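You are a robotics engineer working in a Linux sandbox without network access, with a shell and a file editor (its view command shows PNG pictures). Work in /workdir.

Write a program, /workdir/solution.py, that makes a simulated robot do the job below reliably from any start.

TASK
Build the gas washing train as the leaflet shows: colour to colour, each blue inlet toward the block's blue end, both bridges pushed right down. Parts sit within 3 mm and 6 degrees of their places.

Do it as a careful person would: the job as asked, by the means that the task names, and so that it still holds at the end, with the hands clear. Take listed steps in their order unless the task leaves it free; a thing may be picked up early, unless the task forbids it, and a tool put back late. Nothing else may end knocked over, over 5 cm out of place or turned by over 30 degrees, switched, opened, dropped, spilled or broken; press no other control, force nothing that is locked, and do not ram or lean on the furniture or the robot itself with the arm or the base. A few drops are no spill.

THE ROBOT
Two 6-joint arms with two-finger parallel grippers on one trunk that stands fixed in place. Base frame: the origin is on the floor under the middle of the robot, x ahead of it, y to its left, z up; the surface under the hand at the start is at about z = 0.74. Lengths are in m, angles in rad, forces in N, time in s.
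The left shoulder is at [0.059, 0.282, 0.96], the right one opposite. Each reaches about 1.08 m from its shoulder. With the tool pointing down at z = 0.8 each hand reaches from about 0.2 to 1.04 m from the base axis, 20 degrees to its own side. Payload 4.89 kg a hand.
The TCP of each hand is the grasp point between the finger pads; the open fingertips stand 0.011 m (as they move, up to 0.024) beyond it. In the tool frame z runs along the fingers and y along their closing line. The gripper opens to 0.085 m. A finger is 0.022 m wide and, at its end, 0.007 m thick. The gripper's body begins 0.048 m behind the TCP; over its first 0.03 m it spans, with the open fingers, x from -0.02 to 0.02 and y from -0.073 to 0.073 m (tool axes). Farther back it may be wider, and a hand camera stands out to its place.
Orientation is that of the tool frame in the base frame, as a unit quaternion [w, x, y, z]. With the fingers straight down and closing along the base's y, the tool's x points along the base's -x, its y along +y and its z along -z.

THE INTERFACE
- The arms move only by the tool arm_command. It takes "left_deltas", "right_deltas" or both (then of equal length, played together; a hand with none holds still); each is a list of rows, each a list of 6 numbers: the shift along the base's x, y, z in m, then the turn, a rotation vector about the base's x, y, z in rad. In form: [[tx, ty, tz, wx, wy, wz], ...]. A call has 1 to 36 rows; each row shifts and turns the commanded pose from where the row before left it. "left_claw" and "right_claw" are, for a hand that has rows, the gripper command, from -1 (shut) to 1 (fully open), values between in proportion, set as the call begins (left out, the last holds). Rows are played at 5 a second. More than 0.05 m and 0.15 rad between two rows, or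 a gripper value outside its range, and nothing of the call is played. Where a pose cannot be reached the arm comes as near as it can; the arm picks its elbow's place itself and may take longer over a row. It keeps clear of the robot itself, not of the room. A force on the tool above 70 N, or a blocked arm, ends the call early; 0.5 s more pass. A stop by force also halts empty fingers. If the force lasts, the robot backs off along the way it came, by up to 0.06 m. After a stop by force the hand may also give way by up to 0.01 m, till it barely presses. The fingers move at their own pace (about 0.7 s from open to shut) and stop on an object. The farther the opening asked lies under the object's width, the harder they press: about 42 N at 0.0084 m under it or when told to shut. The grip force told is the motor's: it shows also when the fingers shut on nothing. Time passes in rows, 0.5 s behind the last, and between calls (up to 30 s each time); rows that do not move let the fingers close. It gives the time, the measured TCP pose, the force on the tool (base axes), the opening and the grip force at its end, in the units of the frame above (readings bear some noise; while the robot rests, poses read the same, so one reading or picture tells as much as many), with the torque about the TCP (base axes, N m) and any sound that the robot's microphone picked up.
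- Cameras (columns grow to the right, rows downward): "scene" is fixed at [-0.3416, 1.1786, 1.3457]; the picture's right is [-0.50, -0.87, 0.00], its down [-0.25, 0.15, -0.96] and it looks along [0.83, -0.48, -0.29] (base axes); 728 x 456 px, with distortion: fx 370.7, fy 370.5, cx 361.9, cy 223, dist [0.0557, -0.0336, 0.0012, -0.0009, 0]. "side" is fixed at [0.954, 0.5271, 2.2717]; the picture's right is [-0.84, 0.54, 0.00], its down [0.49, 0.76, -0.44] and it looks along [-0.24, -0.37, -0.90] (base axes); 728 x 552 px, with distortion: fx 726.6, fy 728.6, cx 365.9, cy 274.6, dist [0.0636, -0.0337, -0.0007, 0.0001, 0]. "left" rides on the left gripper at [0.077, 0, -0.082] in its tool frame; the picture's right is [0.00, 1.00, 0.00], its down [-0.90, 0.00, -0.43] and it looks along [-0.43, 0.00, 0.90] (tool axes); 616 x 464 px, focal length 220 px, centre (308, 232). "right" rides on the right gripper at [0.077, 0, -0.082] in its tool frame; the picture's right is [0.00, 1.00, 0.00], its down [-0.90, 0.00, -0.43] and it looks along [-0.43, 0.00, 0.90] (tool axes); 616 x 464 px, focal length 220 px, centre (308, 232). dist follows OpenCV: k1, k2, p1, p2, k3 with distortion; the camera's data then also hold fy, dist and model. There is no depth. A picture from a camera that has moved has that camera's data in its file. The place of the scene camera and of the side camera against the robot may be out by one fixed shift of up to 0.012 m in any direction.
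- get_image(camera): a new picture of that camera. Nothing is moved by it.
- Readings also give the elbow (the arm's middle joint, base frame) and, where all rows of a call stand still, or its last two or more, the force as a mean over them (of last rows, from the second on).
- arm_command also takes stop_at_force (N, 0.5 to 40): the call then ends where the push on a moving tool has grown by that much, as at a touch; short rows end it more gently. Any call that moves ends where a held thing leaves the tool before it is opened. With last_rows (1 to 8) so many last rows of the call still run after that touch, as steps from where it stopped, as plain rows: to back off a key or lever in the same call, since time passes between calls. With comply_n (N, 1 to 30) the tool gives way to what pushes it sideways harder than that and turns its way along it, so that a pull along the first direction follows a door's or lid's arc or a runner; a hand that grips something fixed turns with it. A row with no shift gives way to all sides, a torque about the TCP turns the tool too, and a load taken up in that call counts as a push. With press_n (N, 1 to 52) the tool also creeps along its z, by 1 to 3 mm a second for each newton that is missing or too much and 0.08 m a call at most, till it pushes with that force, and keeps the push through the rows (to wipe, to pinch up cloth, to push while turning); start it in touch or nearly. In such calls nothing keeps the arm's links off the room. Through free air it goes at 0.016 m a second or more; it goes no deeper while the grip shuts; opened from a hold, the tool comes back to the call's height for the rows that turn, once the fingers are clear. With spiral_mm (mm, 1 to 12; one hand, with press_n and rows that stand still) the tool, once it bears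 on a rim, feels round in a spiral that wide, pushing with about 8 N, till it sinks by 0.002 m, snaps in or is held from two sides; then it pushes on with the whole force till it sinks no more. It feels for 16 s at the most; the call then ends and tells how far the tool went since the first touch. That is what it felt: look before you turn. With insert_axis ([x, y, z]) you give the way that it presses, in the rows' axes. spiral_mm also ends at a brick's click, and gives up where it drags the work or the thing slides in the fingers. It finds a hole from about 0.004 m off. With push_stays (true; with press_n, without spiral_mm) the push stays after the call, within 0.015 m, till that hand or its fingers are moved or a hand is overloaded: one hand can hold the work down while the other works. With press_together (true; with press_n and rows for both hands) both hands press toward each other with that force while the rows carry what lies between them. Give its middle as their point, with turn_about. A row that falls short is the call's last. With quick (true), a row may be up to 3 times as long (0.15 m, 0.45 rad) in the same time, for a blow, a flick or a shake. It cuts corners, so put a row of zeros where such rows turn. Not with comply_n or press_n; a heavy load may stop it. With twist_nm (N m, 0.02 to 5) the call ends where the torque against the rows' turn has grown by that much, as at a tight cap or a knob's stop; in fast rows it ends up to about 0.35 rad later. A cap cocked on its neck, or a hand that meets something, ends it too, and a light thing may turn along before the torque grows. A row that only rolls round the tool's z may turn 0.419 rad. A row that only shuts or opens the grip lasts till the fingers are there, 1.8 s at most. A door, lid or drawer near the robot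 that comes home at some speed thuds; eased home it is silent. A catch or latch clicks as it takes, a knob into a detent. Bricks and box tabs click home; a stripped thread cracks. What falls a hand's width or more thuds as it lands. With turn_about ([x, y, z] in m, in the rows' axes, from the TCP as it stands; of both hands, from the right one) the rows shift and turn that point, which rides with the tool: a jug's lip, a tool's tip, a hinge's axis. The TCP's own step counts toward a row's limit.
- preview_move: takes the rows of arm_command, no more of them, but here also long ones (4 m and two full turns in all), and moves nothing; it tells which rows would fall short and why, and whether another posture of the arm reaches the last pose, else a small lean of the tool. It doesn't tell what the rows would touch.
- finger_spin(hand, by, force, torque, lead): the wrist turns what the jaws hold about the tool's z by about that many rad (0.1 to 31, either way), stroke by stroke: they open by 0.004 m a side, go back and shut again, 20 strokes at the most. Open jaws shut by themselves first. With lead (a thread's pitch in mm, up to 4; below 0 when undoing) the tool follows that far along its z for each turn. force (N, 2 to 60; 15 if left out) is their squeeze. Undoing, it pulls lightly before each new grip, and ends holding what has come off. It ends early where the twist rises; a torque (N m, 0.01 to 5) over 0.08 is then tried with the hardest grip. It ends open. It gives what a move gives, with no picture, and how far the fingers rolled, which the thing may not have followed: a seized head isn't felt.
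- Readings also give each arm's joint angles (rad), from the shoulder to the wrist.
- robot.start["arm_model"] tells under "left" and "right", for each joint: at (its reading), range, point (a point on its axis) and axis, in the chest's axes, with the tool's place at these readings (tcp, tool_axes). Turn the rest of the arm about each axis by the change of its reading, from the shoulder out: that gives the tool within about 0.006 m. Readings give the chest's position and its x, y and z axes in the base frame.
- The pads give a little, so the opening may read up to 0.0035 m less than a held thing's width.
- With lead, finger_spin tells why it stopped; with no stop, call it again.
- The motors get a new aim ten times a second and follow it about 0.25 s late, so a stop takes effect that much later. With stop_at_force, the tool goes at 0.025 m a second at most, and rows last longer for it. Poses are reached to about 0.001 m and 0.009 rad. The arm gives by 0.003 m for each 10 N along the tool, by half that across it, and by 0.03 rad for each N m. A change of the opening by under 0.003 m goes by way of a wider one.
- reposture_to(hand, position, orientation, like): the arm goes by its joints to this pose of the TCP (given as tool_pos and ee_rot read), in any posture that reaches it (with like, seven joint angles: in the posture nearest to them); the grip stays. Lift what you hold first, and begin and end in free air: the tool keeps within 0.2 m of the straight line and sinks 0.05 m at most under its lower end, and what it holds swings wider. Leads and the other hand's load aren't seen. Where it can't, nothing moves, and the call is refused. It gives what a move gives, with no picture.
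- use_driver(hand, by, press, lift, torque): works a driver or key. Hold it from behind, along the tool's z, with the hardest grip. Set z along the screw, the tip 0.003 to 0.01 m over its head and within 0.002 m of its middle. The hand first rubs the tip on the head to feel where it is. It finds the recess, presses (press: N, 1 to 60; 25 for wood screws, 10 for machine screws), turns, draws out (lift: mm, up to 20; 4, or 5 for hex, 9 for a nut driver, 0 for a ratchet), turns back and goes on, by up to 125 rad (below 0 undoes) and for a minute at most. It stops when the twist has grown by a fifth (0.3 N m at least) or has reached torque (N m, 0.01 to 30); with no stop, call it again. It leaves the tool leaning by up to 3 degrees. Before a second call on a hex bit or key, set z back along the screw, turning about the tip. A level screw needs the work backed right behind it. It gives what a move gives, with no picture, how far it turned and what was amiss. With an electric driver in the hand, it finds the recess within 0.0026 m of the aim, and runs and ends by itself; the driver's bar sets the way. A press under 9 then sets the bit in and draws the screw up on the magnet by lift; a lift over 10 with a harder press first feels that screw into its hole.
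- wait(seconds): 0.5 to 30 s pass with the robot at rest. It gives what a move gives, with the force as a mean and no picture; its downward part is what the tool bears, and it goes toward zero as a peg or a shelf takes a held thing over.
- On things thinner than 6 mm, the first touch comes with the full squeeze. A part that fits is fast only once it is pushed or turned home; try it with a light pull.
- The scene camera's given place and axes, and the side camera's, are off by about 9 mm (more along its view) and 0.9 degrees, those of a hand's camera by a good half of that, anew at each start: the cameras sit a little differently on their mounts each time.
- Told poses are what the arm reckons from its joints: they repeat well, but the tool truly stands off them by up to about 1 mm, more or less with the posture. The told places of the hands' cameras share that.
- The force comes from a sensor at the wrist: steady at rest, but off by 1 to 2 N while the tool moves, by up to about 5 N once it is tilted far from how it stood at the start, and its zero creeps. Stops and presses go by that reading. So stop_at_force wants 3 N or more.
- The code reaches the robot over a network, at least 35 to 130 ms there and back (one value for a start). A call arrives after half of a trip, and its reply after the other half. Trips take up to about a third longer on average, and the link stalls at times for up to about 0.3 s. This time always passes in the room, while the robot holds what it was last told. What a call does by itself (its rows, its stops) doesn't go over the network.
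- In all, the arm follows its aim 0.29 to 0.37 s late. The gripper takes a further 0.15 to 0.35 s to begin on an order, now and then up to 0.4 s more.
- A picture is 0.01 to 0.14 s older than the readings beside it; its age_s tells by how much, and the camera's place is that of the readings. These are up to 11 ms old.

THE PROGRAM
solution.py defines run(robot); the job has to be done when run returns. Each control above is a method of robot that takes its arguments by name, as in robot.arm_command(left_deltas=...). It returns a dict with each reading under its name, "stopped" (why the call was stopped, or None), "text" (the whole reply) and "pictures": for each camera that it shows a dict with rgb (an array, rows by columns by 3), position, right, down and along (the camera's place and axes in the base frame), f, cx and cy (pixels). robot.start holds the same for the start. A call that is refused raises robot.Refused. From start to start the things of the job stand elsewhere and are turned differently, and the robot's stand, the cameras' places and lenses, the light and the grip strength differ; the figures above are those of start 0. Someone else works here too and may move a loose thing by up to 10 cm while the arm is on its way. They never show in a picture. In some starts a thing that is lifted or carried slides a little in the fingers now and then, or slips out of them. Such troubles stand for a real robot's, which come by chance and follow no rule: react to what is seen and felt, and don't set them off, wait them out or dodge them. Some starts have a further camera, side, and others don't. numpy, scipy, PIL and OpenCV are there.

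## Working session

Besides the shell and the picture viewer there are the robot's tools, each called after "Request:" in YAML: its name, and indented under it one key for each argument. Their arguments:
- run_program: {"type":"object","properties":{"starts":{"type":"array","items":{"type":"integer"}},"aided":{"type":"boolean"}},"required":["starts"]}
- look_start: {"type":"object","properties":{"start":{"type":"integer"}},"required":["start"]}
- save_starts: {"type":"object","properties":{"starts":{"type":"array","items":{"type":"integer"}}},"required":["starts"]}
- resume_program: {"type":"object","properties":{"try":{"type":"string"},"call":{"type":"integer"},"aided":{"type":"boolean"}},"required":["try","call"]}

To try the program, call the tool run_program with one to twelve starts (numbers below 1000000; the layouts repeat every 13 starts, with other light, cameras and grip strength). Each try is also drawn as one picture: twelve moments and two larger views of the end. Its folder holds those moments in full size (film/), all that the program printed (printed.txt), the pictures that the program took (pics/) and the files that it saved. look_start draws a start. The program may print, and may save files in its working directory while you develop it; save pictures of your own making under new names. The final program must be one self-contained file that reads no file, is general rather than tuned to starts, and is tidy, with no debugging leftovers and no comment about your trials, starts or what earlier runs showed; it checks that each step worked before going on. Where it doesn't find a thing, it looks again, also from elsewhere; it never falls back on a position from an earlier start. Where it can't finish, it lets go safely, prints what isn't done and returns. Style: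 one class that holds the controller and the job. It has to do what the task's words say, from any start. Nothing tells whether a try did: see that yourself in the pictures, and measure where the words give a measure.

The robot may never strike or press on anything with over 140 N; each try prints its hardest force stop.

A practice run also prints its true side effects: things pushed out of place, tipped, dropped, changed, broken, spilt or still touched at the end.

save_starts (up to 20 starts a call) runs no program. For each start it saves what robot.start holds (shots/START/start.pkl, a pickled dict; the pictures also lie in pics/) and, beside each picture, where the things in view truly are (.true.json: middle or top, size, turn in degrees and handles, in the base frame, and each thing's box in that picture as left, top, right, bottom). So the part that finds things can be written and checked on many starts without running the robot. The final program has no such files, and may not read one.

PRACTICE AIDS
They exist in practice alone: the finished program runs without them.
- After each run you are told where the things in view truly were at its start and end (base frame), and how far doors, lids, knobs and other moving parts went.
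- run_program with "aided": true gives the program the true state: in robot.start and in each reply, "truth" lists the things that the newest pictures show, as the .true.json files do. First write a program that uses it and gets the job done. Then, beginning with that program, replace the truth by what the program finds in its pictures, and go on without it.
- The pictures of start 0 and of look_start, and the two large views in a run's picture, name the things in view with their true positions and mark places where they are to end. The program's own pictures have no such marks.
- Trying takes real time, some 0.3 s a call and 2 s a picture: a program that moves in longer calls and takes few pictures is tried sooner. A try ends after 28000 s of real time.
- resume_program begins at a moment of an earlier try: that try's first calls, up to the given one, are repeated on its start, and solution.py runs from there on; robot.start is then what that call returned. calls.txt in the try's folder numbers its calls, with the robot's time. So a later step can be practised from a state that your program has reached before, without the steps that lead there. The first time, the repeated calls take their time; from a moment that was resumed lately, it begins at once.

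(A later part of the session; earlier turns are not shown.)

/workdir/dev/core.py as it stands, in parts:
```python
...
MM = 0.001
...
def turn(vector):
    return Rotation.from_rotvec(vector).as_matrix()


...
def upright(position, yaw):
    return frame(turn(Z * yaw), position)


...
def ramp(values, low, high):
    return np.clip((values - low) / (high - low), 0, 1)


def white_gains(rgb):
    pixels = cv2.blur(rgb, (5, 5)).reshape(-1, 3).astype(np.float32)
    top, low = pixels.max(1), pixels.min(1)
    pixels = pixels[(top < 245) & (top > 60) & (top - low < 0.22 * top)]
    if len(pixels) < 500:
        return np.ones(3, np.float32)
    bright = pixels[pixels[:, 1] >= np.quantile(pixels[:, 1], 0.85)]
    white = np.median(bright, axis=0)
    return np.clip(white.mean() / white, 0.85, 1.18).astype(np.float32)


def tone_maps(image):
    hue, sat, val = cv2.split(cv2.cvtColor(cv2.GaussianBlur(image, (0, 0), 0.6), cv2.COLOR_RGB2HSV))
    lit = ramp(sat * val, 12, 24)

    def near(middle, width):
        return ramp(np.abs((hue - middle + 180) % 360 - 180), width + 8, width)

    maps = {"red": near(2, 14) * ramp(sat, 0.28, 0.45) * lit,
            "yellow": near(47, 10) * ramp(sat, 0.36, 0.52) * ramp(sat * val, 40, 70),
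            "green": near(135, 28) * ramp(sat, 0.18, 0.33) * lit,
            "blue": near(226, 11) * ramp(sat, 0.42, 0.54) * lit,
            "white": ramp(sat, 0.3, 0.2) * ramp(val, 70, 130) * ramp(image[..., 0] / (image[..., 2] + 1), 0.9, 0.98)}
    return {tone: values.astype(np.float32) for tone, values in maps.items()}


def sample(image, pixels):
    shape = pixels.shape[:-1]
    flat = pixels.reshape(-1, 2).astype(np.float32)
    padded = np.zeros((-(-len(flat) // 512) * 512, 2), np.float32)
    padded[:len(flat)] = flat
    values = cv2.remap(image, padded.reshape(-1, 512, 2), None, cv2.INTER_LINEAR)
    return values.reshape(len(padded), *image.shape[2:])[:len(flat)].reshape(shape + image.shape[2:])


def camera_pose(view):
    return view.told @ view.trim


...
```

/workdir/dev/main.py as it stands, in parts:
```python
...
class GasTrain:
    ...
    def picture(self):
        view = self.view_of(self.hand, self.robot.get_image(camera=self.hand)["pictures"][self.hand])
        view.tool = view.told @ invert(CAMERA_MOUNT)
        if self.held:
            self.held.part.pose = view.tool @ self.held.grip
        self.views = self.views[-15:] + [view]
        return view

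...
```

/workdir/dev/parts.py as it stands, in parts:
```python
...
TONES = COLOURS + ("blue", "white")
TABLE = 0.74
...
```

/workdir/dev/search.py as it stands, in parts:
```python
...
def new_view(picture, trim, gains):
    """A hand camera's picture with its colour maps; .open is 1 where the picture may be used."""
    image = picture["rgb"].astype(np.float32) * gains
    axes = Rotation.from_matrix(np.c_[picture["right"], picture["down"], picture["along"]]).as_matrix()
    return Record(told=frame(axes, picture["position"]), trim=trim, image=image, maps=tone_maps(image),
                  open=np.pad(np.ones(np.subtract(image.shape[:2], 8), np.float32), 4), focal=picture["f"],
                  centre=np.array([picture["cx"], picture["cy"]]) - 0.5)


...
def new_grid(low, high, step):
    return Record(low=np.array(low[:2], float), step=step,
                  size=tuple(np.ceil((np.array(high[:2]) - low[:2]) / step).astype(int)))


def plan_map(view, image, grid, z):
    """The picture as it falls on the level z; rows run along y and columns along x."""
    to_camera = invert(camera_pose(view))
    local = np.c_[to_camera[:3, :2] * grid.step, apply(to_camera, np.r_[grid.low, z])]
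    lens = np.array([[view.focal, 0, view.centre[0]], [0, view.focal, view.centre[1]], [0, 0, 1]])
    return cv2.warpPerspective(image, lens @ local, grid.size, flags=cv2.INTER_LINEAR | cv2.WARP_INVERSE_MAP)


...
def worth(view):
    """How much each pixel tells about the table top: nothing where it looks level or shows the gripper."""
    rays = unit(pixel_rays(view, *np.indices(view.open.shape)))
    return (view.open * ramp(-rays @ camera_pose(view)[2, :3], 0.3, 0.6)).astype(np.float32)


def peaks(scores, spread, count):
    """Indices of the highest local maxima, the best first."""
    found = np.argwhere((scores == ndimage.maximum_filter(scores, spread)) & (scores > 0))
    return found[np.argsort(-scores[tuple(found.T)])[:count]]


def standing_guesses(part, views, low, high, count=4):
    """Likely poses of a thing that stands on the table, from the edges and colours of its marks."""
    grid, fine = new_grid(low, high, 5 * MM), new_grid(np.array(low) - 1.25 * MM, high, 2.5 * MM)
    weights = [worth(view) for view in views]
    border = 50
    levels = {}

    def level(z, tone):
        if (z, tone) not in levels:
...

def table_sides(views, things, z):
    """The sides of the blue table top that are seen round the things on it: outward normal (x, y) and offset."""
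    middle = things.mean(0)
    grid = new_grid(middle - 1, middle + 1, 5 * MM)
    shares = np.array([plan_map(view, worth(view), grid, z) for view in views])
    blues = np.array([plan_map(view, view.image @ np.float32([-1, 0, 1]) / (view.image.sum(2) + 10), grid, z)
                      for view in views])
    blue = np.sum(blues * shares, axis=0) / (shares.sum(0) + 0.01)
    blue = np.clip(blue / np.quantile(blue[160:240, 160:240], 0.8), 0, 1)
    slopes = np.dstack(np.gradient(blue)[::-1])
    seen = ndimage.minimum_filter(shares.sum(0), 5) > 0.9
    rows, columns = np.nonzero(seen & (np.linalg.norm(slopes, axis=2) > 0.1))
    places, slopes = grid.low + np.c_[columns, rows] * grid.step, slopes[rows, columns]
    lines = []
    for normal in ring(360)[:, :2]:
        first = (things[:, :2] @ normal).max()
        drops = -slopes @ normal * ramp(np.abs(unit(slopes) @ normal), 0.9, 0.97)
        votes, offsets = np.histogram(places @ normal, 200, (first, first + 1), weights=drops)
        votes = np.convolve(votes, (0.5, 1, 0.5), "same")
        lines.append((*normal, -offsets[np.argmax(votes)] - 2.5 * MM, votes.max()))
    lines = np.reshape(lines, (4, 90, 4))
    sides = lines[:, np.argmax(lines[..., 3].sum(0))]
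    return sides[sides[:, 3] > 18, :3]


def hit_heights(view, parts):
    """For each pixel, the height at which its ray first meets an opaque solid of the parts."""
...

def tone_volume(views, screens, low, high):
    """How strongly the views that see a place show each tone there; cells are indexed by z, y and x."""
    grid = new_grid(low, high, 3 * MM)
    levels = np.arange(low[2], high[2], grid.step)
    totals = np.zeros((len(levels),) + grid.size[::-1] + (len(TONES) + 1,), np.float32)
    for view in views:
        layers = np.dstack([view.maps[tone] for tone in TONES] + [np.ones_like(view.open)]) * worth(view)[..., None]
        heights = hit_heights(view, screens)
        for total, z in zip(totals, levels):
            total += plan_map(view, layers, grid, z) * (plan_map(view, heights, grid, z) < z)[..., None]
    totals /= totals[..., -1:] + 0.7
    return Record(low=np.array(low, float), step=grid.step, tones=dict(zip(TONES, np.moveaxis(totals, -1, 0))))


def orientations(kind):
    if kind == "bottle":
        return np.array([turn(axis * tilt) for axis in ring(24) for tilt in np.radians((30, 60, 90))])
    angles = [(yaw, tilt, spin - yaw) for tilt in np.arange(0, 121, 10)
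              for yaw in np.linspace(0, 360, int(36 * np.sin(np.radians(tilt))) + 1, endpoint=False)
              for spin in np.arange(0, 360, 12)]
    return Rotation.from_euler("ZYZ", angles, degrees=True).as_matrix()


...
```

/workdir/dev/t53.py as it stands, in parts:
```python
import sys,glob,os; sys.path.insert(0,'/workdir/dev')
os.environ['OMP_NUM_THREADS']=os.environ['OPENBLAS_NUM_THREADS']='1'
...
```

Request:
run_program:
  starts: [2002,2004,2005,2006,2007,2008,2009,2010,2011,2012,2013,2014]

```text
start 2002: the program ran to its end; ended at 1177 s after 483 calls; force stops 0; side effects: none; picture: runs/027_start2002/film.png
truly, at the start (base frame, m): bottle block middle [0.598, -0.12, 0.757], turned -46.0 degrees; red banded gas bottle middle [0.841, -0.289, 0.792], turned -5.0 degrees; red bottle head middle [0.666, 0.128, 0.769], turned 60.0 degrees; yellow banded gas bottle middle [0.452, -0.092, 0.792], turned -15.0 degrees; yellow bottle head middle [0.426, -0.04, 0.753], turned 71.0 degrees; green banded gas bottle middle [0.571, -0.224, 0.792], turned -12.0 degrees; green bottle head middle [0.608, 0.206, 0.754], turned -7.0 degrees; glass bridge middle [0.604, 0.088, 0.775], turned -139.0 degrees; glass bridge middle [0.659, 0.261, 0.747], turned -34.0 degrees; right hotplate plug middle [0.628, 0.529, 0.786], turned -45.0 degrees; red wash bottle cap middle [0.73, 0.772, 1.046], turned -87.0 degrees; ethanol wash bottle middle [0.726, 0.74, 0.99], turned -87.0 degrees; head rack middle [0.597, 0.09, 0.79], turned -42.0 degrees; coil spring middle [0.666, 0.766, 0.915], turned -133.0 degrees; gas train leaflet middle [0.921, -0.012, 0.873], turned -78.0 degrees
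truly, at the end (base frame, m): bottle block middle [0.598, -0.12, 0.757], turned -46.0 degrees; red banded gas bottle middle [0.548, -0.067, 0.801], turned 55.0 degrees; red bottle head middle [0.548, -0.067, 0.857], turned -45.0 degrees; yellow banded gas bottle middle [0.6, -0.122, 0.801], turned -16.0 degrees; yellow bottle head middle [0.6, -0.122, 0.837], turned -47.0 degrees; green banded gas bottle middle [0.653, -0.176, 0.801], turned -26.0 degrees; green bottle head middle [0.652, -0.175, 0.837], turned -44.0 degrees; glass bridge middle [0.575, -0.094, 0.915], turned 133.0 degrees; glass bridge middle [0.626, -0.149, 0.915], turned 134.0 degrees
Looking again: the green bottle has slipped on its way.
Looking again: the bridge did not come free.
Looking again: the bridge has slipped on its way.
Looking again: the bridge has slipped on its way.
The gas washing train is built.

start 2004: the program ran to its end; ended at 582 s after 262 calls; force stops 0; side effects: none; picture: runs/027_start2004/film.png
truly, at the start (base frame, m): bottle block middle [0.652, -0.186, 0.757], turned -39.0 degrees; red banded gas bottle middle [0.627, -0.306, 0.792], turned 87.0 degrees; red bottle head middle [0.782, 0.15, 0.757], turned -131.0 degrees; yellow banded gas bottle middle [0.492, -0.027, 0.792], turned 62.0 degrees; yellow bottle head middle [0.557, 0.059, 0.823], turned -49.0 degrees; green banded gas bottle middle [0.462, -0.151, 0.792], turned -165.0 degrees; green bottle head middle [0.475, -0.103, 0.754], turned 96.0 degrees; glass bridge middle [0.621, 0.011, 0.781], turned 41.0 degrees; glass bridge middle [0.685, 0.09, 0.775], turned -154.0 degrees; head rack middle [0.622, 0.07, 0.79], turned -49.0 degrees; right hotplate plug middle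 [0.663, 0.494, 0.786], turned -45.0 degrees
truly, at the end (base frame, m): bottle block middle [0.652, -0.186, 0.757], turned -39.0 degrees; red banded gas bottle middle [0.594, -0.14, 0.801], turned 93.0 degrees; red bottle head middle [0.594, -0.139, 0.857], turned -38.0 degrees; yellow banded gas bottle middle [0.653, -0.187, 0.801], turned 39.0 degrees; yellow bottle head middle [0.653, -0.186, 0.837], turned -38.0 degrees; green banded gas bottle middle [0.712, -0.235, 0.801], turned -173.0 degrees; green bottle head middle [0.712, -0.235, 0.837], turned -39.0 degrees; glass bridge middle [0.624, -0.163, 0.915], turned -38.0 degrees; glass bridge middle [0.684, -0.21, 0.915], turned 140.0 degrees
The gas washing train is built.

start 2005: the program did not end by itself; ended at 54 s after 26 calls; force stops 0; side effects: none; picture: runs/027_start2005/film.png
truly, at the start (base frame, m): bottle block middle [0.582, -0.17, 0.757], turned 155.0 degrees; red banded gas bottle middle [0.796, -0.284, 0.792], turned -167.0 degrees; red bottle head middle [0.653, 0.126, 0.843], turned -45.0 degrees; yellow banded gas bottle middle [0.668, 0.218, 0.792], turned 31.0 degrees; yellow bottle head middle [0.466, 0.019, 0.755], turned -105.0 degrees; green banded gas bottle middle [0.441, -0.033, 0.792], turned -75.0 degrees; green bottle head middle [0.707, 0.205, 0.754], turned 3.0 degrees; glass bridge middle [0.629, 0.01, 0.775], turned 46.0 degrees; glass bridge middle [0.697, 0.059, 0.781], turned 45.0 degrees; head rack middle [0.638, 0.062, 0.79], turned -45.0 degrees; right hotplate plug middle [0.663, 0.494, 0.786], turned -45.0 degrees
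truly, at the end (base frame, m): bottle block middle [0.582, -0.17, 0.757], turned 155.0 degrees; red banded gas bottle middle [0.796, -0.284, 0.792], turned -167.0 degrees; red bottle head middle [0.653, 0.126, 0.843], turned -45.0 degrees; yellow banded gas bottle middle [0.668, 0.218, 0.792], turned 31.0 degrees; yellow bottle head middle [0.466, 0.019, 0.755], turned -105.0 degrees; green banded gas bottle middle [0.441, -0.033, 0.792], turned -75.0 degrees; green bottle head middle [0.707, 0.205, 0.754], turned 3.0 degrees; glass bridge middle [0.629, 0.01, 0.775], turned 46.0 degrees; glass bridge middle [0.697, 0.059, 0.781], turned 45.0 degrees; head rack middle [0.638, 0.062, 0.79], turned -45.0 degrees; gas train leaflet middle [0.938, -0.054, 0.873], turned -83.0 degrees

start 2006: the program ran to its end; ended at 617 s after 276 calls; force stops 0; side effects: none; picture: runs/027_start2006/film.png
truly, at the start (base frame, m): bottle block middle [0.641, -0.14, 0.757], turned -46.0 degrees; red banded gas bottle middle [0.622, -0.315, 0.792], turned -5.0 degrees; red bottle head middle [0.672, 0.216, 0.756], turned 18.0 degrees; yellow banded gas bottle middle [0.471, -0.129, 0.792], turned -36.0 degrees; yellow bottle head middle [0.574, 0.047, 0.823], turned -45.0 degrees; green banded gas bottle middle [0.483, 0.039, 0.792], turned -43.0 degrees; green bottle head middle [0.613, 0.087, 0.823], turned -45.0 degrees; glass bridge middle [0.641, 0.003, 0.781], turned 45.0 degrees; glass bridge middle [0.66, 0.178, 0.763], turned -45.0 degrees; head rack middle [0.638, 0.062, 0.79], turned -45.0 degrees; right hotplate plug middle [0.663, 0.494, 0.786], turned -45.0 degrees; gas train leaflet middle [0.957, -0.075, 0.873], turned -82.0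 degrees
truly, at the end (base frame, m): bottle block middle [0.641, -0.14, 0.757], turned -46.0 degrees; red banded gas bottle middle [0.59, -0.086, 0.801], turned 28.0 degrees; red bottle head middle [0.589, -0.086, 0.857], turned -47.0 degrees; yellow banded gas bottle middle [0.643, -0.141, 0.801], turned -22.0 degrees; yellow bottle head middle [0.643, -0.14, 0.837], turned -46.0 degrees; green banded gas bottle middle [0.696, -0.196, 0.801], turned -44.0 degrees; green bottle head middle [0.696, -0.195, 0.837], turned -48.0 degrees; glass bridge middle [0.616, -0.114, 0.915], turned 136.0 degrees; glass bridge middle [0.67, -0.167, 0.915], turned -45.0 degrees
Looking again: the bridge has moved.
The gas washing train is built.

start 2007: the program ran to its end; ended at 647 s after 286 calls; force stops 0; side effects: none; picture: runs/027_start2007/film.png
truly, at the start (base frame, m): bottle block middle [0.338, -0.527, 0.757], turned 93.0 degrees; red banded gas bottle middle [0.27, -0.727, 0.792], turned 178.0 degrees; red bottle head middle [0.518, -0.596, 0.756], turned -120.0 degrees; yellow banded gas bottle middle [0.415, -0.316, 0.792], turned 170.0 degrees; yellow bottle head middle [0.72, -0.35, 0.754], turned -55.0 degrees; green banded gas bottle middle [0.31, -0.36, 0.792], turned -90.0 degrees; green bottle head middle [0.467, -0.329, 0.754], turned 128.0 degrees; glass bridge middle [0.505, -0.451, 0.781], turned 0.0 degrees; glass bridge middle [0.592, -0.424, 0.775], turned 14.0 degrees; head rack middle [0.545, -0.408, 0.79], turned -90.0 degrees; right hotplate plug middle [0.868, -0.12, 0.786], turned -90.0 degrees; gas train leaflet middle [0.675, -0.702, 0.873], turned -128.0 degrees
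truly, at the end (base frame, m): bottle block middle [0.338, -0.527, 0.757], turned 93.0 degrees; red banded gas bottle middle [0.343, -0.602, 0.801], turned -143.0 degrees; red bottle head middle [0.343, -0.602, 0.857], turned 93.0 degrees; yellow banded gas bottle middle [0.338, -0.525, 0.801], turned 159.0 degrees; yellow bottle head middle [0.338, -0.526, 0.837], turned 93.0 degrees; green banded gas bottle middle [0.334, -0.448, 0.801], turned -101.0 degrees; green bottle head middle [0.334, -0.449, 0.837], turned 91.0 degrees; glass bridge middle [0.341, -0.563, 0.915], turned -87.0 degrees; glass bridge middle [0.335, -0.487, 0.915], turned 94.0 degrees; head rack middle [0.545, -0.408, 0.79], turned -90.0 degrees
The gas washing train is built.

start 2008: the program ran to its end; ended at 637 s after 271 calls; force stops 0; side effects: none; picture: runs/027_start2008/film.png
truly, at the start (base frame, m): bottle block middle [0.39, -0.567, 0.757], turned -93.0 degrees; red banded gas bottle middle [0.358, -0.783, 0.792], turned -103.0 degrees; red bottle head middle [0.782, -0.428, 0.756], turned -102.0 degrees; yellow banded gas bottle middle [0.302, -0.584, 0.792], turned 160.0 degrees; yellow bottle head middle [0.332, -0.458, 0.754], turned 177.0 degrees; green banded gas bottle middle [0.337, -0.33, 0.792], turned -158.0 degrees; green bottle head middle [0.67, -0.312, 0.754], turned -80.0 degrees; glass bridge middle [0.505, -0.451, 0.781], turned 0.0 degrees; glass bridge middle [0.543, -0.42, 0.775], turned -175.0 degrees; head rack middle [0.545, -0.408, 0.79], turned -90.0 degrees; gas train leaflet middle [0.717, -0.723, 0.873], turned -128.0 degrees
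truly, at the end (base frame, m): bottle block middle [0.39, -0.567, 0.757], turned -93.0 degrees; red banded gas bottle middle [0.394, -0.494, 0.801], turned -46.0 degrees; red bottle head middle [0.393, -0.494, 0.857], turned -93.0 degrees; yellow banded gas bottle middle [0.39, -0.569, 0.801], turned 173.0 degrees; yellow bottle head middle [0.39, -0.569, 0.837], turned -94.0 degrees; green banded gas bottle middle [0.385, -0.645, 0.801], turned 125.0 degrees; green bottle head middle [0.385, -0.645, 0.837], turned -92.0 degrees; glass bridge middle [0.392, -0.532, 0.915], turned -92.0 degrees; glass bridge middle [0.387, -0.608, 0.915], turned 86.0 degrees; head rack middle [0.545, -0.408, 0.79], turned -90.0 degrees
The gas washing train is built.

start 2009: the program ran to its end; ended at 579 s after 253 calls; force stops 0; side effects: none; picture: runs/027_start2009/film.png
truly, at the start (base frame, m): bottle block middle [0.419, -0.572, 0.757], turned 85.0 degrees; red banded gas bottle middle [0.474, -0.766, 0.792], turned 55.0 degrees; red bottle head middle [0.651, -0.423, 0.843], turned -90.0 degrees; yellow banded gas bottle middle [0.418, -0.395, 0.792], turned 84.0 degrees; yellow bottle head middle [0.757, -0.503, 0.755], turned -167.0 degrees; green banded gas bottle middle [0.328, -0.39, 0.792], turned 101.0 degrees; green bottle head middle [0.595, -0.423, 0.823], turned -90.0 degrees; glass bridge middle [0.523, -0.481, 0.775], turned -29.0 degrees; glass bridge middle [0.66, -0.494, 0.775], turned 26.0 degrees; head rack middle [0.595, -0.458, 0.79], turned -90.0 degrees
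truly, at the end (base frame, m): bottle block middle [0.419, -0.572, 0.757], turned 85.0 degrees; red banded gas bottle middle [0.412, -0.645, 0.801], turned 65.0 degrees; red bottle head middle [0.412, -0.645, 0.857], turned 85.0 degrees; yellow banded gas bottle middle [0.42, -0.569, 0.801], turned 49.0 degrees; yellow bottle head middle [0.421, -0.57, 0.837], turned 87.0 degrees; green banded gas bottle middle [0.426, -0.494, 0.801], turned 96.0 degrees; green bottle head middle [0.426, -0.494, 0.837], turned 86.0 degrees; glass bridge middle [0.423, -0.532, 0.915], turned 86.0 degrees; glass bridge middle [0.416, -0.606, 0.915], turned 81.0 degrees; head rack middle [0.595, -0.458, 0.79], turned -90.0 degrees
The gas washing train is built.

start 2010: the program ran to its end; ended at 649 s after 278 calls; force stops 0; side effects: none; picture: runs/027_start2010/film.png
truly, at the start (base frame, m): bottle block middle [0.665, -0.213, 0.757], turned -54.0 degrees; red banded gas bottle middle [0.879, -0.356, 0.792], turned 30.0 degrees; red bottle head middle [0.49, -0.147, 0.756], turned 49.0 degrees; yellow banded gas bottle middle [0.564, -0.247, 0.792], turned 142.0 degrees; yellow bottle head middle [0.524, -0.053, 0.754], turned -44.0 degrees; green banded gas bottle middle [0.495, -0.211, 0.792], turned -5.0 degrees; green bottle head middle [0.838, 0.115, 0.754], turned 129.0 degrees; glass bridge middle [0.695, -0.065, 0.781], turned 40.0 degrees; glass bridge middle [0.732, 0.005, 0.775], turned 74.0 degrees; head rack middle [0.698, -0.006, 0.79], turned -50.0 degrees; right hotplate plug middle [0.734, 0.423, 0.786], turned -45.0 degrees
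truly, at the end (base frame, m): bottle block middle [0.665, -0.213, 0.757], turned -54.0 degrees; red banded gas bottle middle [0.622, -0.154, 0.801], turned 35.0 degrees; red bottle head middle [0.621, -0.153, 0.857], turned -54.0 degrees; yellow banded gas bottle middle [0.667, -0.214, 0.801], turned 148.0 degrees; yellow bottle head middle [0.667, -0.213, 0.837], turned -53.0 degrees; green banded gas bottle middle [0.711, -0.275, 0.801], turned 17.0 degrees; green bottle head middle [0.711, -0.275, 0.837], turned -53.0 degrees; glass bridge middle [0.644, -0.184, 0.915], turned 128.0 degrees; glass bridge middle [0.689, -0.244, 0.915], turned 125.0 degrees
Looking again: the green head has slipped on its way.
The gas washing train is built.

start 2011: the program ran to its end; ended at 849 s after 346 calls; force stops 0; side effects: none; picture: runs/027_start2011/film.png
truly, at the start (base frame, m): bottle block middle [0.646, -0.121, 0.757], turned -90.0 degrees; red banded gas bottle middle [0.669, -0.422, 0.792], turned 145.0 degrees; red bottle head middle [0.87, 0.089, 0.757], turned 90.0 degrees; yellow banded gas bottle middle [0.555, 0.016, 0.792], turned -138.0 degrees; yellow bottle head middle [0.736, 0.04, 0.823], turned -88.0 degrees; green banded gas bottle middle [0.533, -0.22, 0.792], turned -177.0 degrees; green bottle head middle [0.792, 0.042, 0.823], turned -88.0 degrees; glass bridge middle [0.756, -0.038, 0.781], turned 2.0 degrees; glass bridge middle [0.889, -0.015, 0.77], turned -132.0 degrees; head rack middle [0.794, 0.007, 0.79], turned -88.0 degrees
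truly, at the end (base frame, m): bottle block middle [0.646, -0.121, 0.757], turned -90.0 degrees; red banded gas bottle middle [0.647, -0.048, 0.801], turned -156.0 degrees; red bottle head middle [0.648, -0.047, 0.857], turned -90.0 degrees; yellow banded gas bottle middle [0.647, -0.123, 0.801], turned -135.0 degrees; yellow bottle head middle [0.648, -0.122, 0.837], turned -90.0 degrees; green banded gas bottle middle [0.646, -0.199, 0.801], turned -177.0 degrees; green bottle head middle [0.647, -0.199, 0.837], turned -90.0 degrees; glass bridge middle [0.648, -0.085, 0.915], turned -90.0 degrees; glass bridge middle [0.647, -0.161, 0.915], turned -91.0 degrees
Looking again: the block has moved.
Looking again: the green head did not come free.
The gas washing train is built.

start 2012: the program ran to its end; ended at 604 s after 272 calls; force stops 0; side effects: none; picture: runs/027_start2012/film.png
truly, at the start (base frame, m): bottle block middle [0.406, -0.533, 0.757], turned -89.0 degrees; red banded gas bottle middle [0.319, -0.374, 0.792], turned 69.0 degrees; red bottle head middle [0.761, -0.281, 0.756], turned -86.0 degrees; yellow banded gas bottle middle [0.406, -0.287, 0.792], turned 148.0 degrees; yellow bottle head middle [0.339, -0.28, 0.756], turned -134.0 degrees; green banded gas bottle middle [0.317, -0.603, 0.792], turned 123.0 degrees; green bottle head middle [0.545, -0.322, 0.823], turned -90.0 degrees; glass bridge middle [0.505, -0.401, 0.781], turned 0.0 degrees; glass bridge middle [0.585, -0.401, 0.781], turned 0.0 degrees; right hotplate plug middle [0.868, -0.07, 0.786], turned -90.0 degrees; gas train leaflet middle [0.699, -0.667, 0.873], turned -130.0 degrees; head rack middle [0.545, -0.357, 0.79], turned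 -90.0 degrees
truly, at the end (base frame, m): bottle block middle [0.406, -0.533, 0.757], turned -89.0 degrees; red banded gas bottle middle [0.406, -0.459, 0.801], turned 70.0 degrees; red bottle head middle [0.405, -0.459, 0.857], turned -90.0 degrees; yellow banded gas bottle middle [0.405, -0.535, 0.801], turned 74.0 degrees; yellow bottle head middle [0.405, -0.534, 0.837], turned -90.0 degrees; green banded gas bottle middle [0.407, -0.61, 0.801], turned 120.0 degrees; green bottle head middle [0.407, -0.61, 0.837], turned -89.0 degrees; glass bridge middle [0.405, -0.497, 0.915], turned 90.0 degrees; glass bridge middle [0.407, -0.573, 0.915], turned -88.0 degrees; head rack middle [0.545, -0.357, 0.79], turned -90.0 degrees
The gas washing train is built.

start 2013: the program ran to its end; ended at 589 s after 254 calls; force stops 0; side effects: none; picture: runs/027_start2013/film.png
truly, at the start (base frame, m): bottle block middle [0.377, -0.555, 0.757], turned -86.0 degrees; red banded gas bottle middle [0.296, -0.841, 0.792], turned -147.0 degrees; red bottle head middle [0.751, -0.327, 0.756], turned -72.0 degrees; yellow banded gas bottle middle [0.331, -0.358, 0.792], turned 153.0 degrees; yellow bottle head middle [0.291, -0.494, 0.753], turned 118.0 degrees; green banded gas bottle middle [0.28, -0.431, 0.792], turned -56.0 degrees; green bottle head middle [0.426, -0.44, 0.754], turned -142.0 degrees; glass bridge middle [0.509, -0.418, 0.775], turned -145.0 degrees; glass bridge middle [0.592, -0.441, 0.781], turned 4.0 degrees; head rack middle [0.55, -0.4, 0.79], turned -86.0 degrees; right hotplate plug middle [0.868, -0.12, 0.786], turned -90.0 degrees; gas train leaflet middle [0.668, -0.732, 0.873], turned -131.0 degrees
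truly, at the end (base frame, m): bottle block middle [0.377, -0.555, 0.757], turned -86.0 degrees; red banded gas bottle middle [0.371, -0.481, 0.801], turned -128.0 degrees; red bottle head middle [0.371, -0.481, 0.857], turned -86.0 degrees; yellow banded gas bottle middle [0.377, -0.557, 0.801], turned 128.0 degrees; yellow bottle head middle [0.377, -0.557, 0.837], turned -85.0 degrees; green banded gas bottle middle [0.384, -0.632, 0.801], turned -97.0 degrees; green bottle head middle [0.384, -0.632, 0.837], turned -86.0 degrees; glass bridge middle [0.381, -0.595, 0.915], turned -86.0 degrees; glass bridge middle [0.374, -0.519, 0.915], turned -86.0 degrees; head rack middle [0.55, -0.4, 0.79], turned -86.0 degrees
The gas washing train is built.

start 2014: the program ran to its end; ended at 563 s after 253 calls; force stops 0; side effects: none; picture: runs/027_start2014/film.png
truly, at the start (base frame, m): bottle block middle [0.394, -0.5, 0.757], turned -85.0 degrees; red banded gas bottle middle [0.299, -0.661, 0.792], turned -98.0 degrees; red bottle head middle [0.293, -0.352, 0.757], turned 162.0 degrees; yellow banded gas bottle middle [0.291, -0.59, 0.792], turned -158.0 degrees; yellow bottle head middle [0.651, -0.367, 0.806], turned 141.0 degrees; green banded gas bottle middle [0.307, -0.301, 0.792], turned -65.0 degrees; green bottle head middle [0.307, -0.387, 0.754], turned -41.0 degrees; glass bridge middle [0.505, -0.401, 0.781], turned 0.0 degrees; glass bridge middle [0.585, -0.401, 0.781], turned 0.0 degrees; head rack middle [0.545, -0.357, 0.79], turned -90.0 degrees; gas train leaflet middle [0.681, -0.665, 0.873], turned -121.0 degrees
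truly, at the end (base frame, m): bottle block middle [0.394, -0.5, 0.757], turned -85.0 degrees; red banded gas bottle middle [0.388, -0.426, 0.801], turned -18.0 degrees; red bottle head middle [0.388, -0.426, 0.857], turned -85.0 degrees; yellow banded gas bottle middle [0.395, -0.502, 0.801], turned -108.0 degrees; yellow bottle head middle [0.395, -0.502, 0.837], turned -86.0 degrees; green banded gas bottle middle [0.4, -0.578, 0.801], turned -134.0 degrees; green bottle head middle [0.4, -0.578, 0.837], turned -85.0 degrees; glass bridge middle [0.391, -0.464, 0.915], turned -84.0 degrees; glass bridge middle [0.397, -0.54, 0.915], turned -88.0 degrees; head rack middle [0.545, -0.358, 0.79], turned -90.0 degrees
The gas washing train is built.
```

```bash
cd /workdir; cat runs/027_start2005/printed.txt; tail -4 runs/027_start2005/calls.txt; ls -la --time-style=full-iso runs/027_start2005 runs/027_start2005/pics | cut -c30-120 | grep -v json; d=$(ls -d runs/*start211); echo $d; tail -2 $d/calls.txt; cat $d/notes.txt $d/printed.txt | cut -c1-160; free -m; cat /sys/fs/cgroup/memory.events /sys/fs/cgroup/memory.max /sys/fs/cgroup/memory.peak 2>/dev/null; dmesg 2>/dev/null | tail -5
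```

```text
23 49.6 s arm_command
24 49.7 s get_image
25 53.6 s arm_command
26 53.7 s get_image


 4096 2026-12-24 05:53:53.892597052 +0000 .
 4096 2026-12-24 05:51:42.688591518 +0000 ..
  535 1970-01-01 00:00:00.000000000 +0000 calls.txt
 4096 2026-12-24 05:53:53.624597041 +0000 film
11311 1970-01-01 00:00:00.000000000 +0000 film.png
 4096 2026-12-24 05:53:06.187452881 +0000 pics
    0 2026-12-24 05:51:37.560591302 +0000 printed.txt
09561 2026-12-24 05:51:36.963058463 +0000 solution.py



96 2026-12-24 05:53:06.187452881 +0000 .
96 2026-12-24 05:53:53.892597052 +0000 ..
19 1970-01-01 00:00:00.000000000 +0000 000_left.png
13 1970-01-01 00:00:00.000000000 +0000 000_right.png
52 1970-01-01 00:00:00.000000000 +0000 000_scene.png
94 1970-01-01 00:00:00.000000000 +0000 000_side.png
71 1970-01-01 00:00:00.000000000 +0000 001_right.png
67 1970-01-01 00:00:00.000000000 +0000 005_right.png
08 1970-01-01 00:00:00.000000000 +0000 008_right.png
81 1970-01-01 00:00:00.000000000 +0000 010_right.png
03 1970-01-01 00:00:00.000000000 +0000 013_right.png
19 1970-01-01 00:00:00.000000000 +0000 015_right.png
92 1970-01-01 00:00:00.000000000 +0000 018_right.png
68 1970-01-01 00:00:00.000000000 +0000 021_right.png
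46 1970-01-01 00:00:00.000000000 +0000 024_right.png
15 1970-01-01 00:00:00.000000000 +0000 026_right.png
30 1970-01-01 00:00:00.000000000 +0000 029_right.png
28 1970-01-01 00:00:00.000000000 +0000 031_right.png
64 1970-01-01 00:00:00.000000000 +0000 034_right.png
runs/022_start211
25 54.8 s arm_command
26 54.9 s get_image
[1 p2 t0] standing <block [ 586.3 -158.3  744.9] yaw 154.4 tilt 0.7 sup 0.87/248>
[18 p10 t38] calibrated <block [ 581.6 -170.4  740. ] yaw 154.7 tilt 0.0 sup 0.97/2208> [-10.8  -1.1   3.6  10.6  -1.4  -6.3] 8
[18 p10 t38] bundled [-10.8  -1.1   3.6  10.6  -1.3  -6.3] [0.97]
[18 p10 t38] standing <rack [639.1  60.6 739.9] yaw -44.9 tilt 0.0 sup 0.90/1365>
[18 p10 t38] sides [-707.1  707.1  291.5 -707.1 -707.1  193.3  707.1 -707.1 -989.3]
[26 p14 t55] standing <rack [639.1  60.5 740.1] yaw -44.9 tilt 0.0 sup 0.90/2384>
[26 p14 t55] standing <leaflet [939.8 -55.5 740.2] yaw -83.0 tilt 0.0 sup 0.87/482>
[26 p14 t55] bundled [-10.9  -2.8   2.9   6.9  -1.1  -5.3] [0.98, 0.9]
               total        used        free      shared  buff/cache   available
Mem:            3984         375        3614          13         231        3608
Swap:              0           0           0
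```

Request:
save_starts:
  starts: [2005,211]

```text
shots/2005: start.pkl, pics/000_scene.true.json, pics/000_right.true.json, pics/000_left.true.json, pics/000_side.true.json
shots/211: start.pkl, pics/000_scene.true.json, pics/000_right.true.json, pics/000_left.true.json, pics/000_side.true.json
```

```bash
cd /workdir; for d in runs/027_* runs/025_*; do echo $d $(stat -c '%y' $d/solution.py | cut -c12-19) $(stat -c '%y' $d/pics | cut -c12-19); done; grep -n "\.image\|\.maps\|\.open\b\|\.tones\|worth(" dev/core.py dev/search.py dev/main.py dev/space.py | cut -c1-170
```

```text
runs/027_start2002 05:51:42 06:21:04
runs/027_start2004 05:50:46 06:05:53
runs/027_start2005 05:51:36 05:53:06
runs/027_start2006 05:50:42 06:07:07
runs/027_start2007 05:49:46 06:07:05
runs/027_start2008 05:51:34 06:08:22
runs/027_start2009 05:50:43 06:05:51
runs/027_start2010 05:49:49 06:07:21
runs/027_start2011 05:51:34 06:14:04
runs/027_start2012 05:49:48 06:06:29
runs/027_start2013 05:50:44 06:06:15
runs/027_start2014 05:49:44 06:04:49
runs/025_start1001 04:39:12 05:06:18
runs/025_start1002 04:40:23 05:00:31
runs/025_start1003 04:40:15 04:58:41
runs/025_start1004 04:40:20 04:59:08
runs/025_start1005 04:40:23 04:59:17
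runs/025_start1006 04:38:10 04:58:29
runs/025_start1007 04:38:10 05:00:30
runs/025_start1008 04:38:10 04:55:42
runs/025_start1009 04:39:10 04:58:59
runs/025_start1010 04:39:12 05:02:34
runs/025_start1011 04:38:10 04:58:30
runs/025_start1013 04:39:03 04:56:53
dev/core.py:231:        keep = sample(view.open, pixels) > 0.99
dev/core.py:242:    colours = sample(view.image, line)
dev/core.py:246:        inside = sample(view.maps[tone.removeprefix("pale ")], line)
dev/search.py:5:    """A hand camera's picture with its colour maps; .open is 1 where the picture may be used."""
dev/search.py:18:        cv2.circle(view.open, pixel, radius, 0, -1)
dev/search.py:38:def worth(view):
dev/search.py:40:    rays = unit(pixel_rays(view, *np.indices(view.open.shape)))
dev/search.py:41:    return (view.open * ramp(-rays @ camera_pose(view)[2, :3], 0.3, 0.6)).astype(np.float32)
dev/search.py:53:    weights = [worth(view) for view in views]
dev/search.py:63:                    values = plan_map(view, view.maps[tone], fine, TABLE + z)
dev/search.py:66:                    plan = plan_map(view, view.image, fine, TABLE + z)
dev/search.py:99:    shares = np.array([plan_map(view, worth(view), grid, z) for view in views])
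dev/search.py:100:    blues = np.array([plan_map(view, view.image @ np.float32([-1, 0, 1]) / (view.image.sum(2) + 10), grid, z)
dev/search.py:123:    heights = np.zeros(view.open.shape, np.float32)
dev/search.py:148:        layers = np.dstack([view.maps[tone] for tone in TONES] + [np.ones_like(view.open)]) * worth(view)[..., None]
dev/search.py:170:        scores = scores + sign.weight * ndimage.map_coordinates(volume.tones[sign.tone], cells, order=1).sum(1)
dev/search.py:177:    if not 0 <= level < len(volume.tones[part.tone]):
dev/search.py:179:    plan = ndimage.gaussian_filter(volume.tones[part.tone][level], part.blob / volume.step)
dev/search.py:192:    coarse = ndimage.uniform_filter(volume.tones[part.tone], 2)[::2, ::2, ::2]
```

```bash
cd /workdir; rm -rf /tmp/dev_before_mem; cp -r dev /tmp/dev_before_mem; python3 - <<'E'
import sys; sys.path.insert(0,'/workdir/dev'); from ed import *
sub('core','''    return {tone: values.astype(np.float32) for tone, values in maps.items()}


def sample(image, pixels):
''','''    return {tone: as_bytes(values) for tone, values in maps.items()}


def sample(image, pixels):
''')
sub('core','''def white_gains(rgb):''','''def as_bytes(shares):
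    return (shares * 255 + 0.5).astype(np.uint8)


def white_gains(rgb):''')
sub('core','''    values = cv2.remap(image, padded.reshape(-1, 512, 2), None, cv2.INTER_LINEAR)
''','''    values = cv2.remap(image, padded.reshape(-1, 512, 2), None, cv2.INTER_LINEAR).astype(np.float32)
''')
sub('core','keep = sample(view.open, pixels) > 0.99','keep = sample(view.open, pixels) > 252')
sub('core','colours = sample(view.image, line)','colours = sample(view.rgb, line) * view.gains')
sub('core','''inside = sample(view.maps[tone.removeprefix("pale ")], line)''','''inside = sample(view.maps[tone.removeprefix("pale ")], line) / 255''')
sub('search','''    """A hand camera's picture with its colour maps; .open is 1 where the picture may be used."""
    image = picture["rgb"].astype(np.float32) * gains
''','''    """A hand camera's picture with its colour maps, all in bytes; .open is full where the picture may be used."""
    rgb = np.ascontiguousarray(picture["rgb"], np.uint8)
''')
sub('search','''trim=trim, image=image, maps=tone_maps(image),
                  open=np.pad(np.ones(np.subtract(image.shape[:2], 8), np.float32), 4), focal=picture["f"],
''','''trim=trim, rgb=rgb, gains=gains, maps=tone_maps(rgb * gains),
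                  open=np.pad(as_bytes(np.ones(np.subtract(rgb.shape[:2], 8))), 4), focal=picture["f"],
''')
sub('search','''    return cv2.warpPerspective(image, lens @ local, grid.size, flags=cv2.INTER_LINEAR | cv2.WARP_INVERSE_MAP)
''','''    plan = cv2.warpPerspective(image, lens @ local, grid.size, flags=cv2.INTER_LINEAR | cv2.WARP_INVERSE_MAP)
    return plan.astype(np.float32, copy=False)
''')
sub('search','''    return (view.open * ramp(-rays @ camera_pose(view)[2, :3], 0.3, 0.6)).astype(np.float32)
''','''    return as_bytes((view.open > 0) * ramp(-rays @ camera_pose(view)[2, :3], 0.3, 0.6))
''')
s=open('dev/search.py').read()
a=s.index('def standing_guesses'); b=s.index('def table_sides')
s=s[:a]+'''def plan_evidence(views, weights, grid, z, tone):
    """How strongly the views show a tone on a level or, with no tone, an edge: complex, at twice its angle."""
    fine = Record(low=grid.low - grid.step / 4, step=grid.step / 2, size=tuple(2 * count for count in grid.size))
    total, seen = 0.0, 0.0
    for view, weight in zip(views, weights):
        share = plan_map(view, weight, grid, z) / 255
        if tone:
            values = cv2.dilate(plan_map(view, view.maps[tone], fine, z) / 255, np.ones((3, 3)))
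            values = cv2.resize(values, grid.size, interpolation=cv2.INTER_AREA)
        else:
            plan = plan_map(view, view.rgb, fine, z)
            along_x, along_y = (cv2.Sobel(plan, -1, *order) / 4 for order in ((1, 0), (0, 1)))
            doubled = np.dstack([(along_x ** 2 - along_y ** 2).sum(2), 2 * (along_x * along_y).sum(2)])
            doubled /= np.linalg.norm(doubled, axis=2, keepdims=True) + 25 ** 2
            values = cv2.resize(cv2.GaussianBlur(doubled, (0, 0), 1), grid.size, interpolation=cv2.INTER_AREA)
            values = values[..., 0] + 1j * values[..., 1]
        total, seen = total + values * share, seen + share
    return total / (seen + 0.5)


def standing_guesses(part, views, low, high, count=4):
    """Likely poses of a thing that stands on the table, from the edges and colours of its marks."""
    grid, border, levels = new_grid(low, high, 5 * MM), 50, {}
    for marks in part.marks:
        for point, out, _ in marks.rows[::4].reshape(-1, 3, 3):
            if abs(out[2]) < 0.01 or abs(out[0]) < 0.01:
                levels.setdefault((round(point[2], 2), None), []).append((point, np.arctan2(out[1], out[0])))
            if marks.tone:
                inside = point - out * (5 * MM)
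                levels.setdefault((round(inside[2], 2), marks.tone), []).append((inside, 0))
    weights, yaws = [worth(view) for view in views], np.radians(np.arange(0, 360, 4))
    scores = np.zeros((len(yaws),) + grid.size[::-1], np.float32)
    for (z, tone), spots in levels.items():
        values = np.pad(plan_evidence(views, weights, grid, TABLE + z, tone), border)
        for (score, yaw), (point, angle) in itertools.product(zip(scores, yaws), spots):
            column, row = np.round(turn(Z * yaw) @ point / grid.step).astype(int)[:2] + border
            window = values[row:row + grid.size[1], column:column + grid.size[0]]
            score += window if tone else (window * np.complex64(np.exp(-2j * (angle + yaw)))).real
    return [upright(np.r_[grid.low + np.array([column, row]) * grid.step, TABLE], yaws[index])
            for index, row, column in peaks(scores, 9, count)]


'''+s[b:]
open('dev/search.py','w').write(s)
sub('search','''    shares = np.array([plan_map(view, worth(view), grid, z) for view in views])
    blues = np.array([plan_map(view, view.image @ np.float32([-1, 0, 1]) / (view.image.sum(2) + 10), grid, z)
                      for view in views])
''','''    shares = np.array([plan_map(view, worth(view), grid, z) / 255 for view in views])
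    plans = (plan_map(view, view.rgb, grid, z) * view.gains for view in views)
    blues = np.array([(plan[..., 2] - plan[..., 0]) / (plan.sum(2) + 10) for plan in plans])
''')
s=open('dev/search.py').read()
a=s.index('def tone_volume'); b=s.index('def orientations')
s=s[:a]+'''def tone_volume(views, screens, low, high):
    """How strongly, in bytes, the views that see a place show each tone there; cells are indexed by z, y and x."""
    grid = new_grid(low, high, 3 * MM)
    levels = np.arange(low[2], high[2], grid.step)
    sources = []
    for view in views:
        weight = worth(view)
        layers = np.dstack([cv2.multiply(view.maps[tone], weight, scale=1 / 255) for tone in TONES] + [weight])
        sources.append((view, layers, hit_heights(view, screens)))
    tones = np.zeros((len(TONES), len(levels)) + grid.size[::-1], np.uint8)
    for index, z in enumerate(levels):
        total = sum(plan_map(view, layers, grid, z) * (plan_map(view, heights, grid, z) < z)[..., None]
                    for view, layers, heights in sources)
        tones[:, index] = np.moveaxis(as_bytes(total[..., :-1] / (total[..., -1:] + 0.7 * 255)), -1, 0)
    return Record(low=np.array(low, float), step=grid.step, tones=dict(zip(TONES, tones)))


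'''+s[b:]
open('dev/search.py','w').write(s)
sub('search','''        scores = scores + sign.weight * ndimage.map_coordinates(volume.tones[sign.tone], cells, order=1).sum(1)
''','''        values = ndimage.map_coordinates(volume.tones[sign.tone], cells, np.float32, order=1)
        scores = scores + sign.weight * values.sum(1) / 255
''')
sub('search','gaussian_filter(volume.tones[part.tone][level], part.blob','gaussian_filter(volume.tones[part.tone][level] / 255, part.blob')
sub('search','ndimage.uniform_filter(volume.tones[part.tone], 2)[::2, ::2, ::2]','ndimage.uniform_filter(volume.tones[part.tone], 2, np.float32)[::2, ::2, ::2].copy()')
E
timeout 400 python3 dev/t54.py 027_start2005 2>&1 | cut -c1-190
```

```text
[1 p2 t0] standing <block [ 588.  -169.8  748.7] yaw 155.5 tilt 0.6 sup 1.00/276> | peak 167 MB cpu 4
[18 p10 t30] calibrated <block [ 581.1 -169.3  740. ] yaw 154.8 tilt 0.0 sup 1.00/2208> [ 0.1 -4.9  4.5 11.1 -1.1 13.8] 8 | peak 167 MB cpu 5
[18 p10 t30] bundled [ 0.1 -4.9  4.5 11.1 -1.1 13.8] [1.0] | peak 167 MB cpu 5
[18 p10 t30] standing <rack [638.3  61.8 739.9] yaw -44.8 tilt 0.0 sup 0.89/1300> | peak 170 MB cpu 6
[18 p10 t30] sides [-707.1  707.1  290.2 -707.1 -707.1  193.6  707.1 -707.1 -983.1] | peak 170 MB cpu 6
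[26 p14 t44] standing <rack [638.3  61.8 739.9] yaw -44.9 tilt 0.0 sup 0.89/2319> | peak 170 MB cpu 7
[26 p14 t44] standing <leaflet [939.2 -54.4 740.1] yaw -83.0 tilt 0.0 sup 0.93/460> | peak 224 MB cpu 10
[26 p14 t44] bundled [-0.5 -5.9  4.2  8.8  0.3 14.2] [1.0, 0.89] | peak 224 MB cpu 10
[26 p14 t44] found <red bottle [ 796.7 -284.2  739.9] yaw -0.0 tilt 0.0 sup 0.88/567> | peak 233 MB cpu 15
[26 p14 t44] found <yellow bottle [668.3 217.9 740. ] yaw -0.0 tilt 0.0 sup 0.69/347> | peak 233 MB cpu 16
[26 p14 t44] found <green bottle [442.2 -33.2 739.8] yaw 0.0 tilt 0.0 sup 0.89/295> | peak 233 MB cpu 17
[26 p14 t44] found <red head [653.6 125.7 841. ] yaw -44.7 tilt 0.3 sup 0.90/563> | peak 266 MB cpu 19
[26 p14 t44] found <yellow head [451.1  13.6 756.2] yaw -108.1 tilt 82.7 sup 0.88/656> | peak 267 MB cpu 21
[26 p14 t44] found <green head [705.3 220.9 756.7] yaw 3.6 tilt 83.5 sup 0.83/308> | peak 267 MB cpu 22
[26 p14 t44] found <bridge [697.6  59.3 758.5] yaw 45.1 tilt 0.3 sup 0.98/357> | peak 267 MB cpu 23
[26 p14 t44] found <bridge [629.7   9.7 752.9] yaw -133.9 tilt 0.2 sup 0.93/350> | peak 267 MB cpu 25
[26 p14 t44] bundled [-0.5 -5.8  4.1  9.   0.3 14.2] [1.0, 0.96, 0.88, 0.75, 0.9, 0.9, 0.88, 0.83, 0.98, 0.92] | peak 267 MB cpu 26
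['VmPeak:\t  728932 kB\n', 'VmHWM:\t  274196 kB\n', 'Threads:\t4\n']
```

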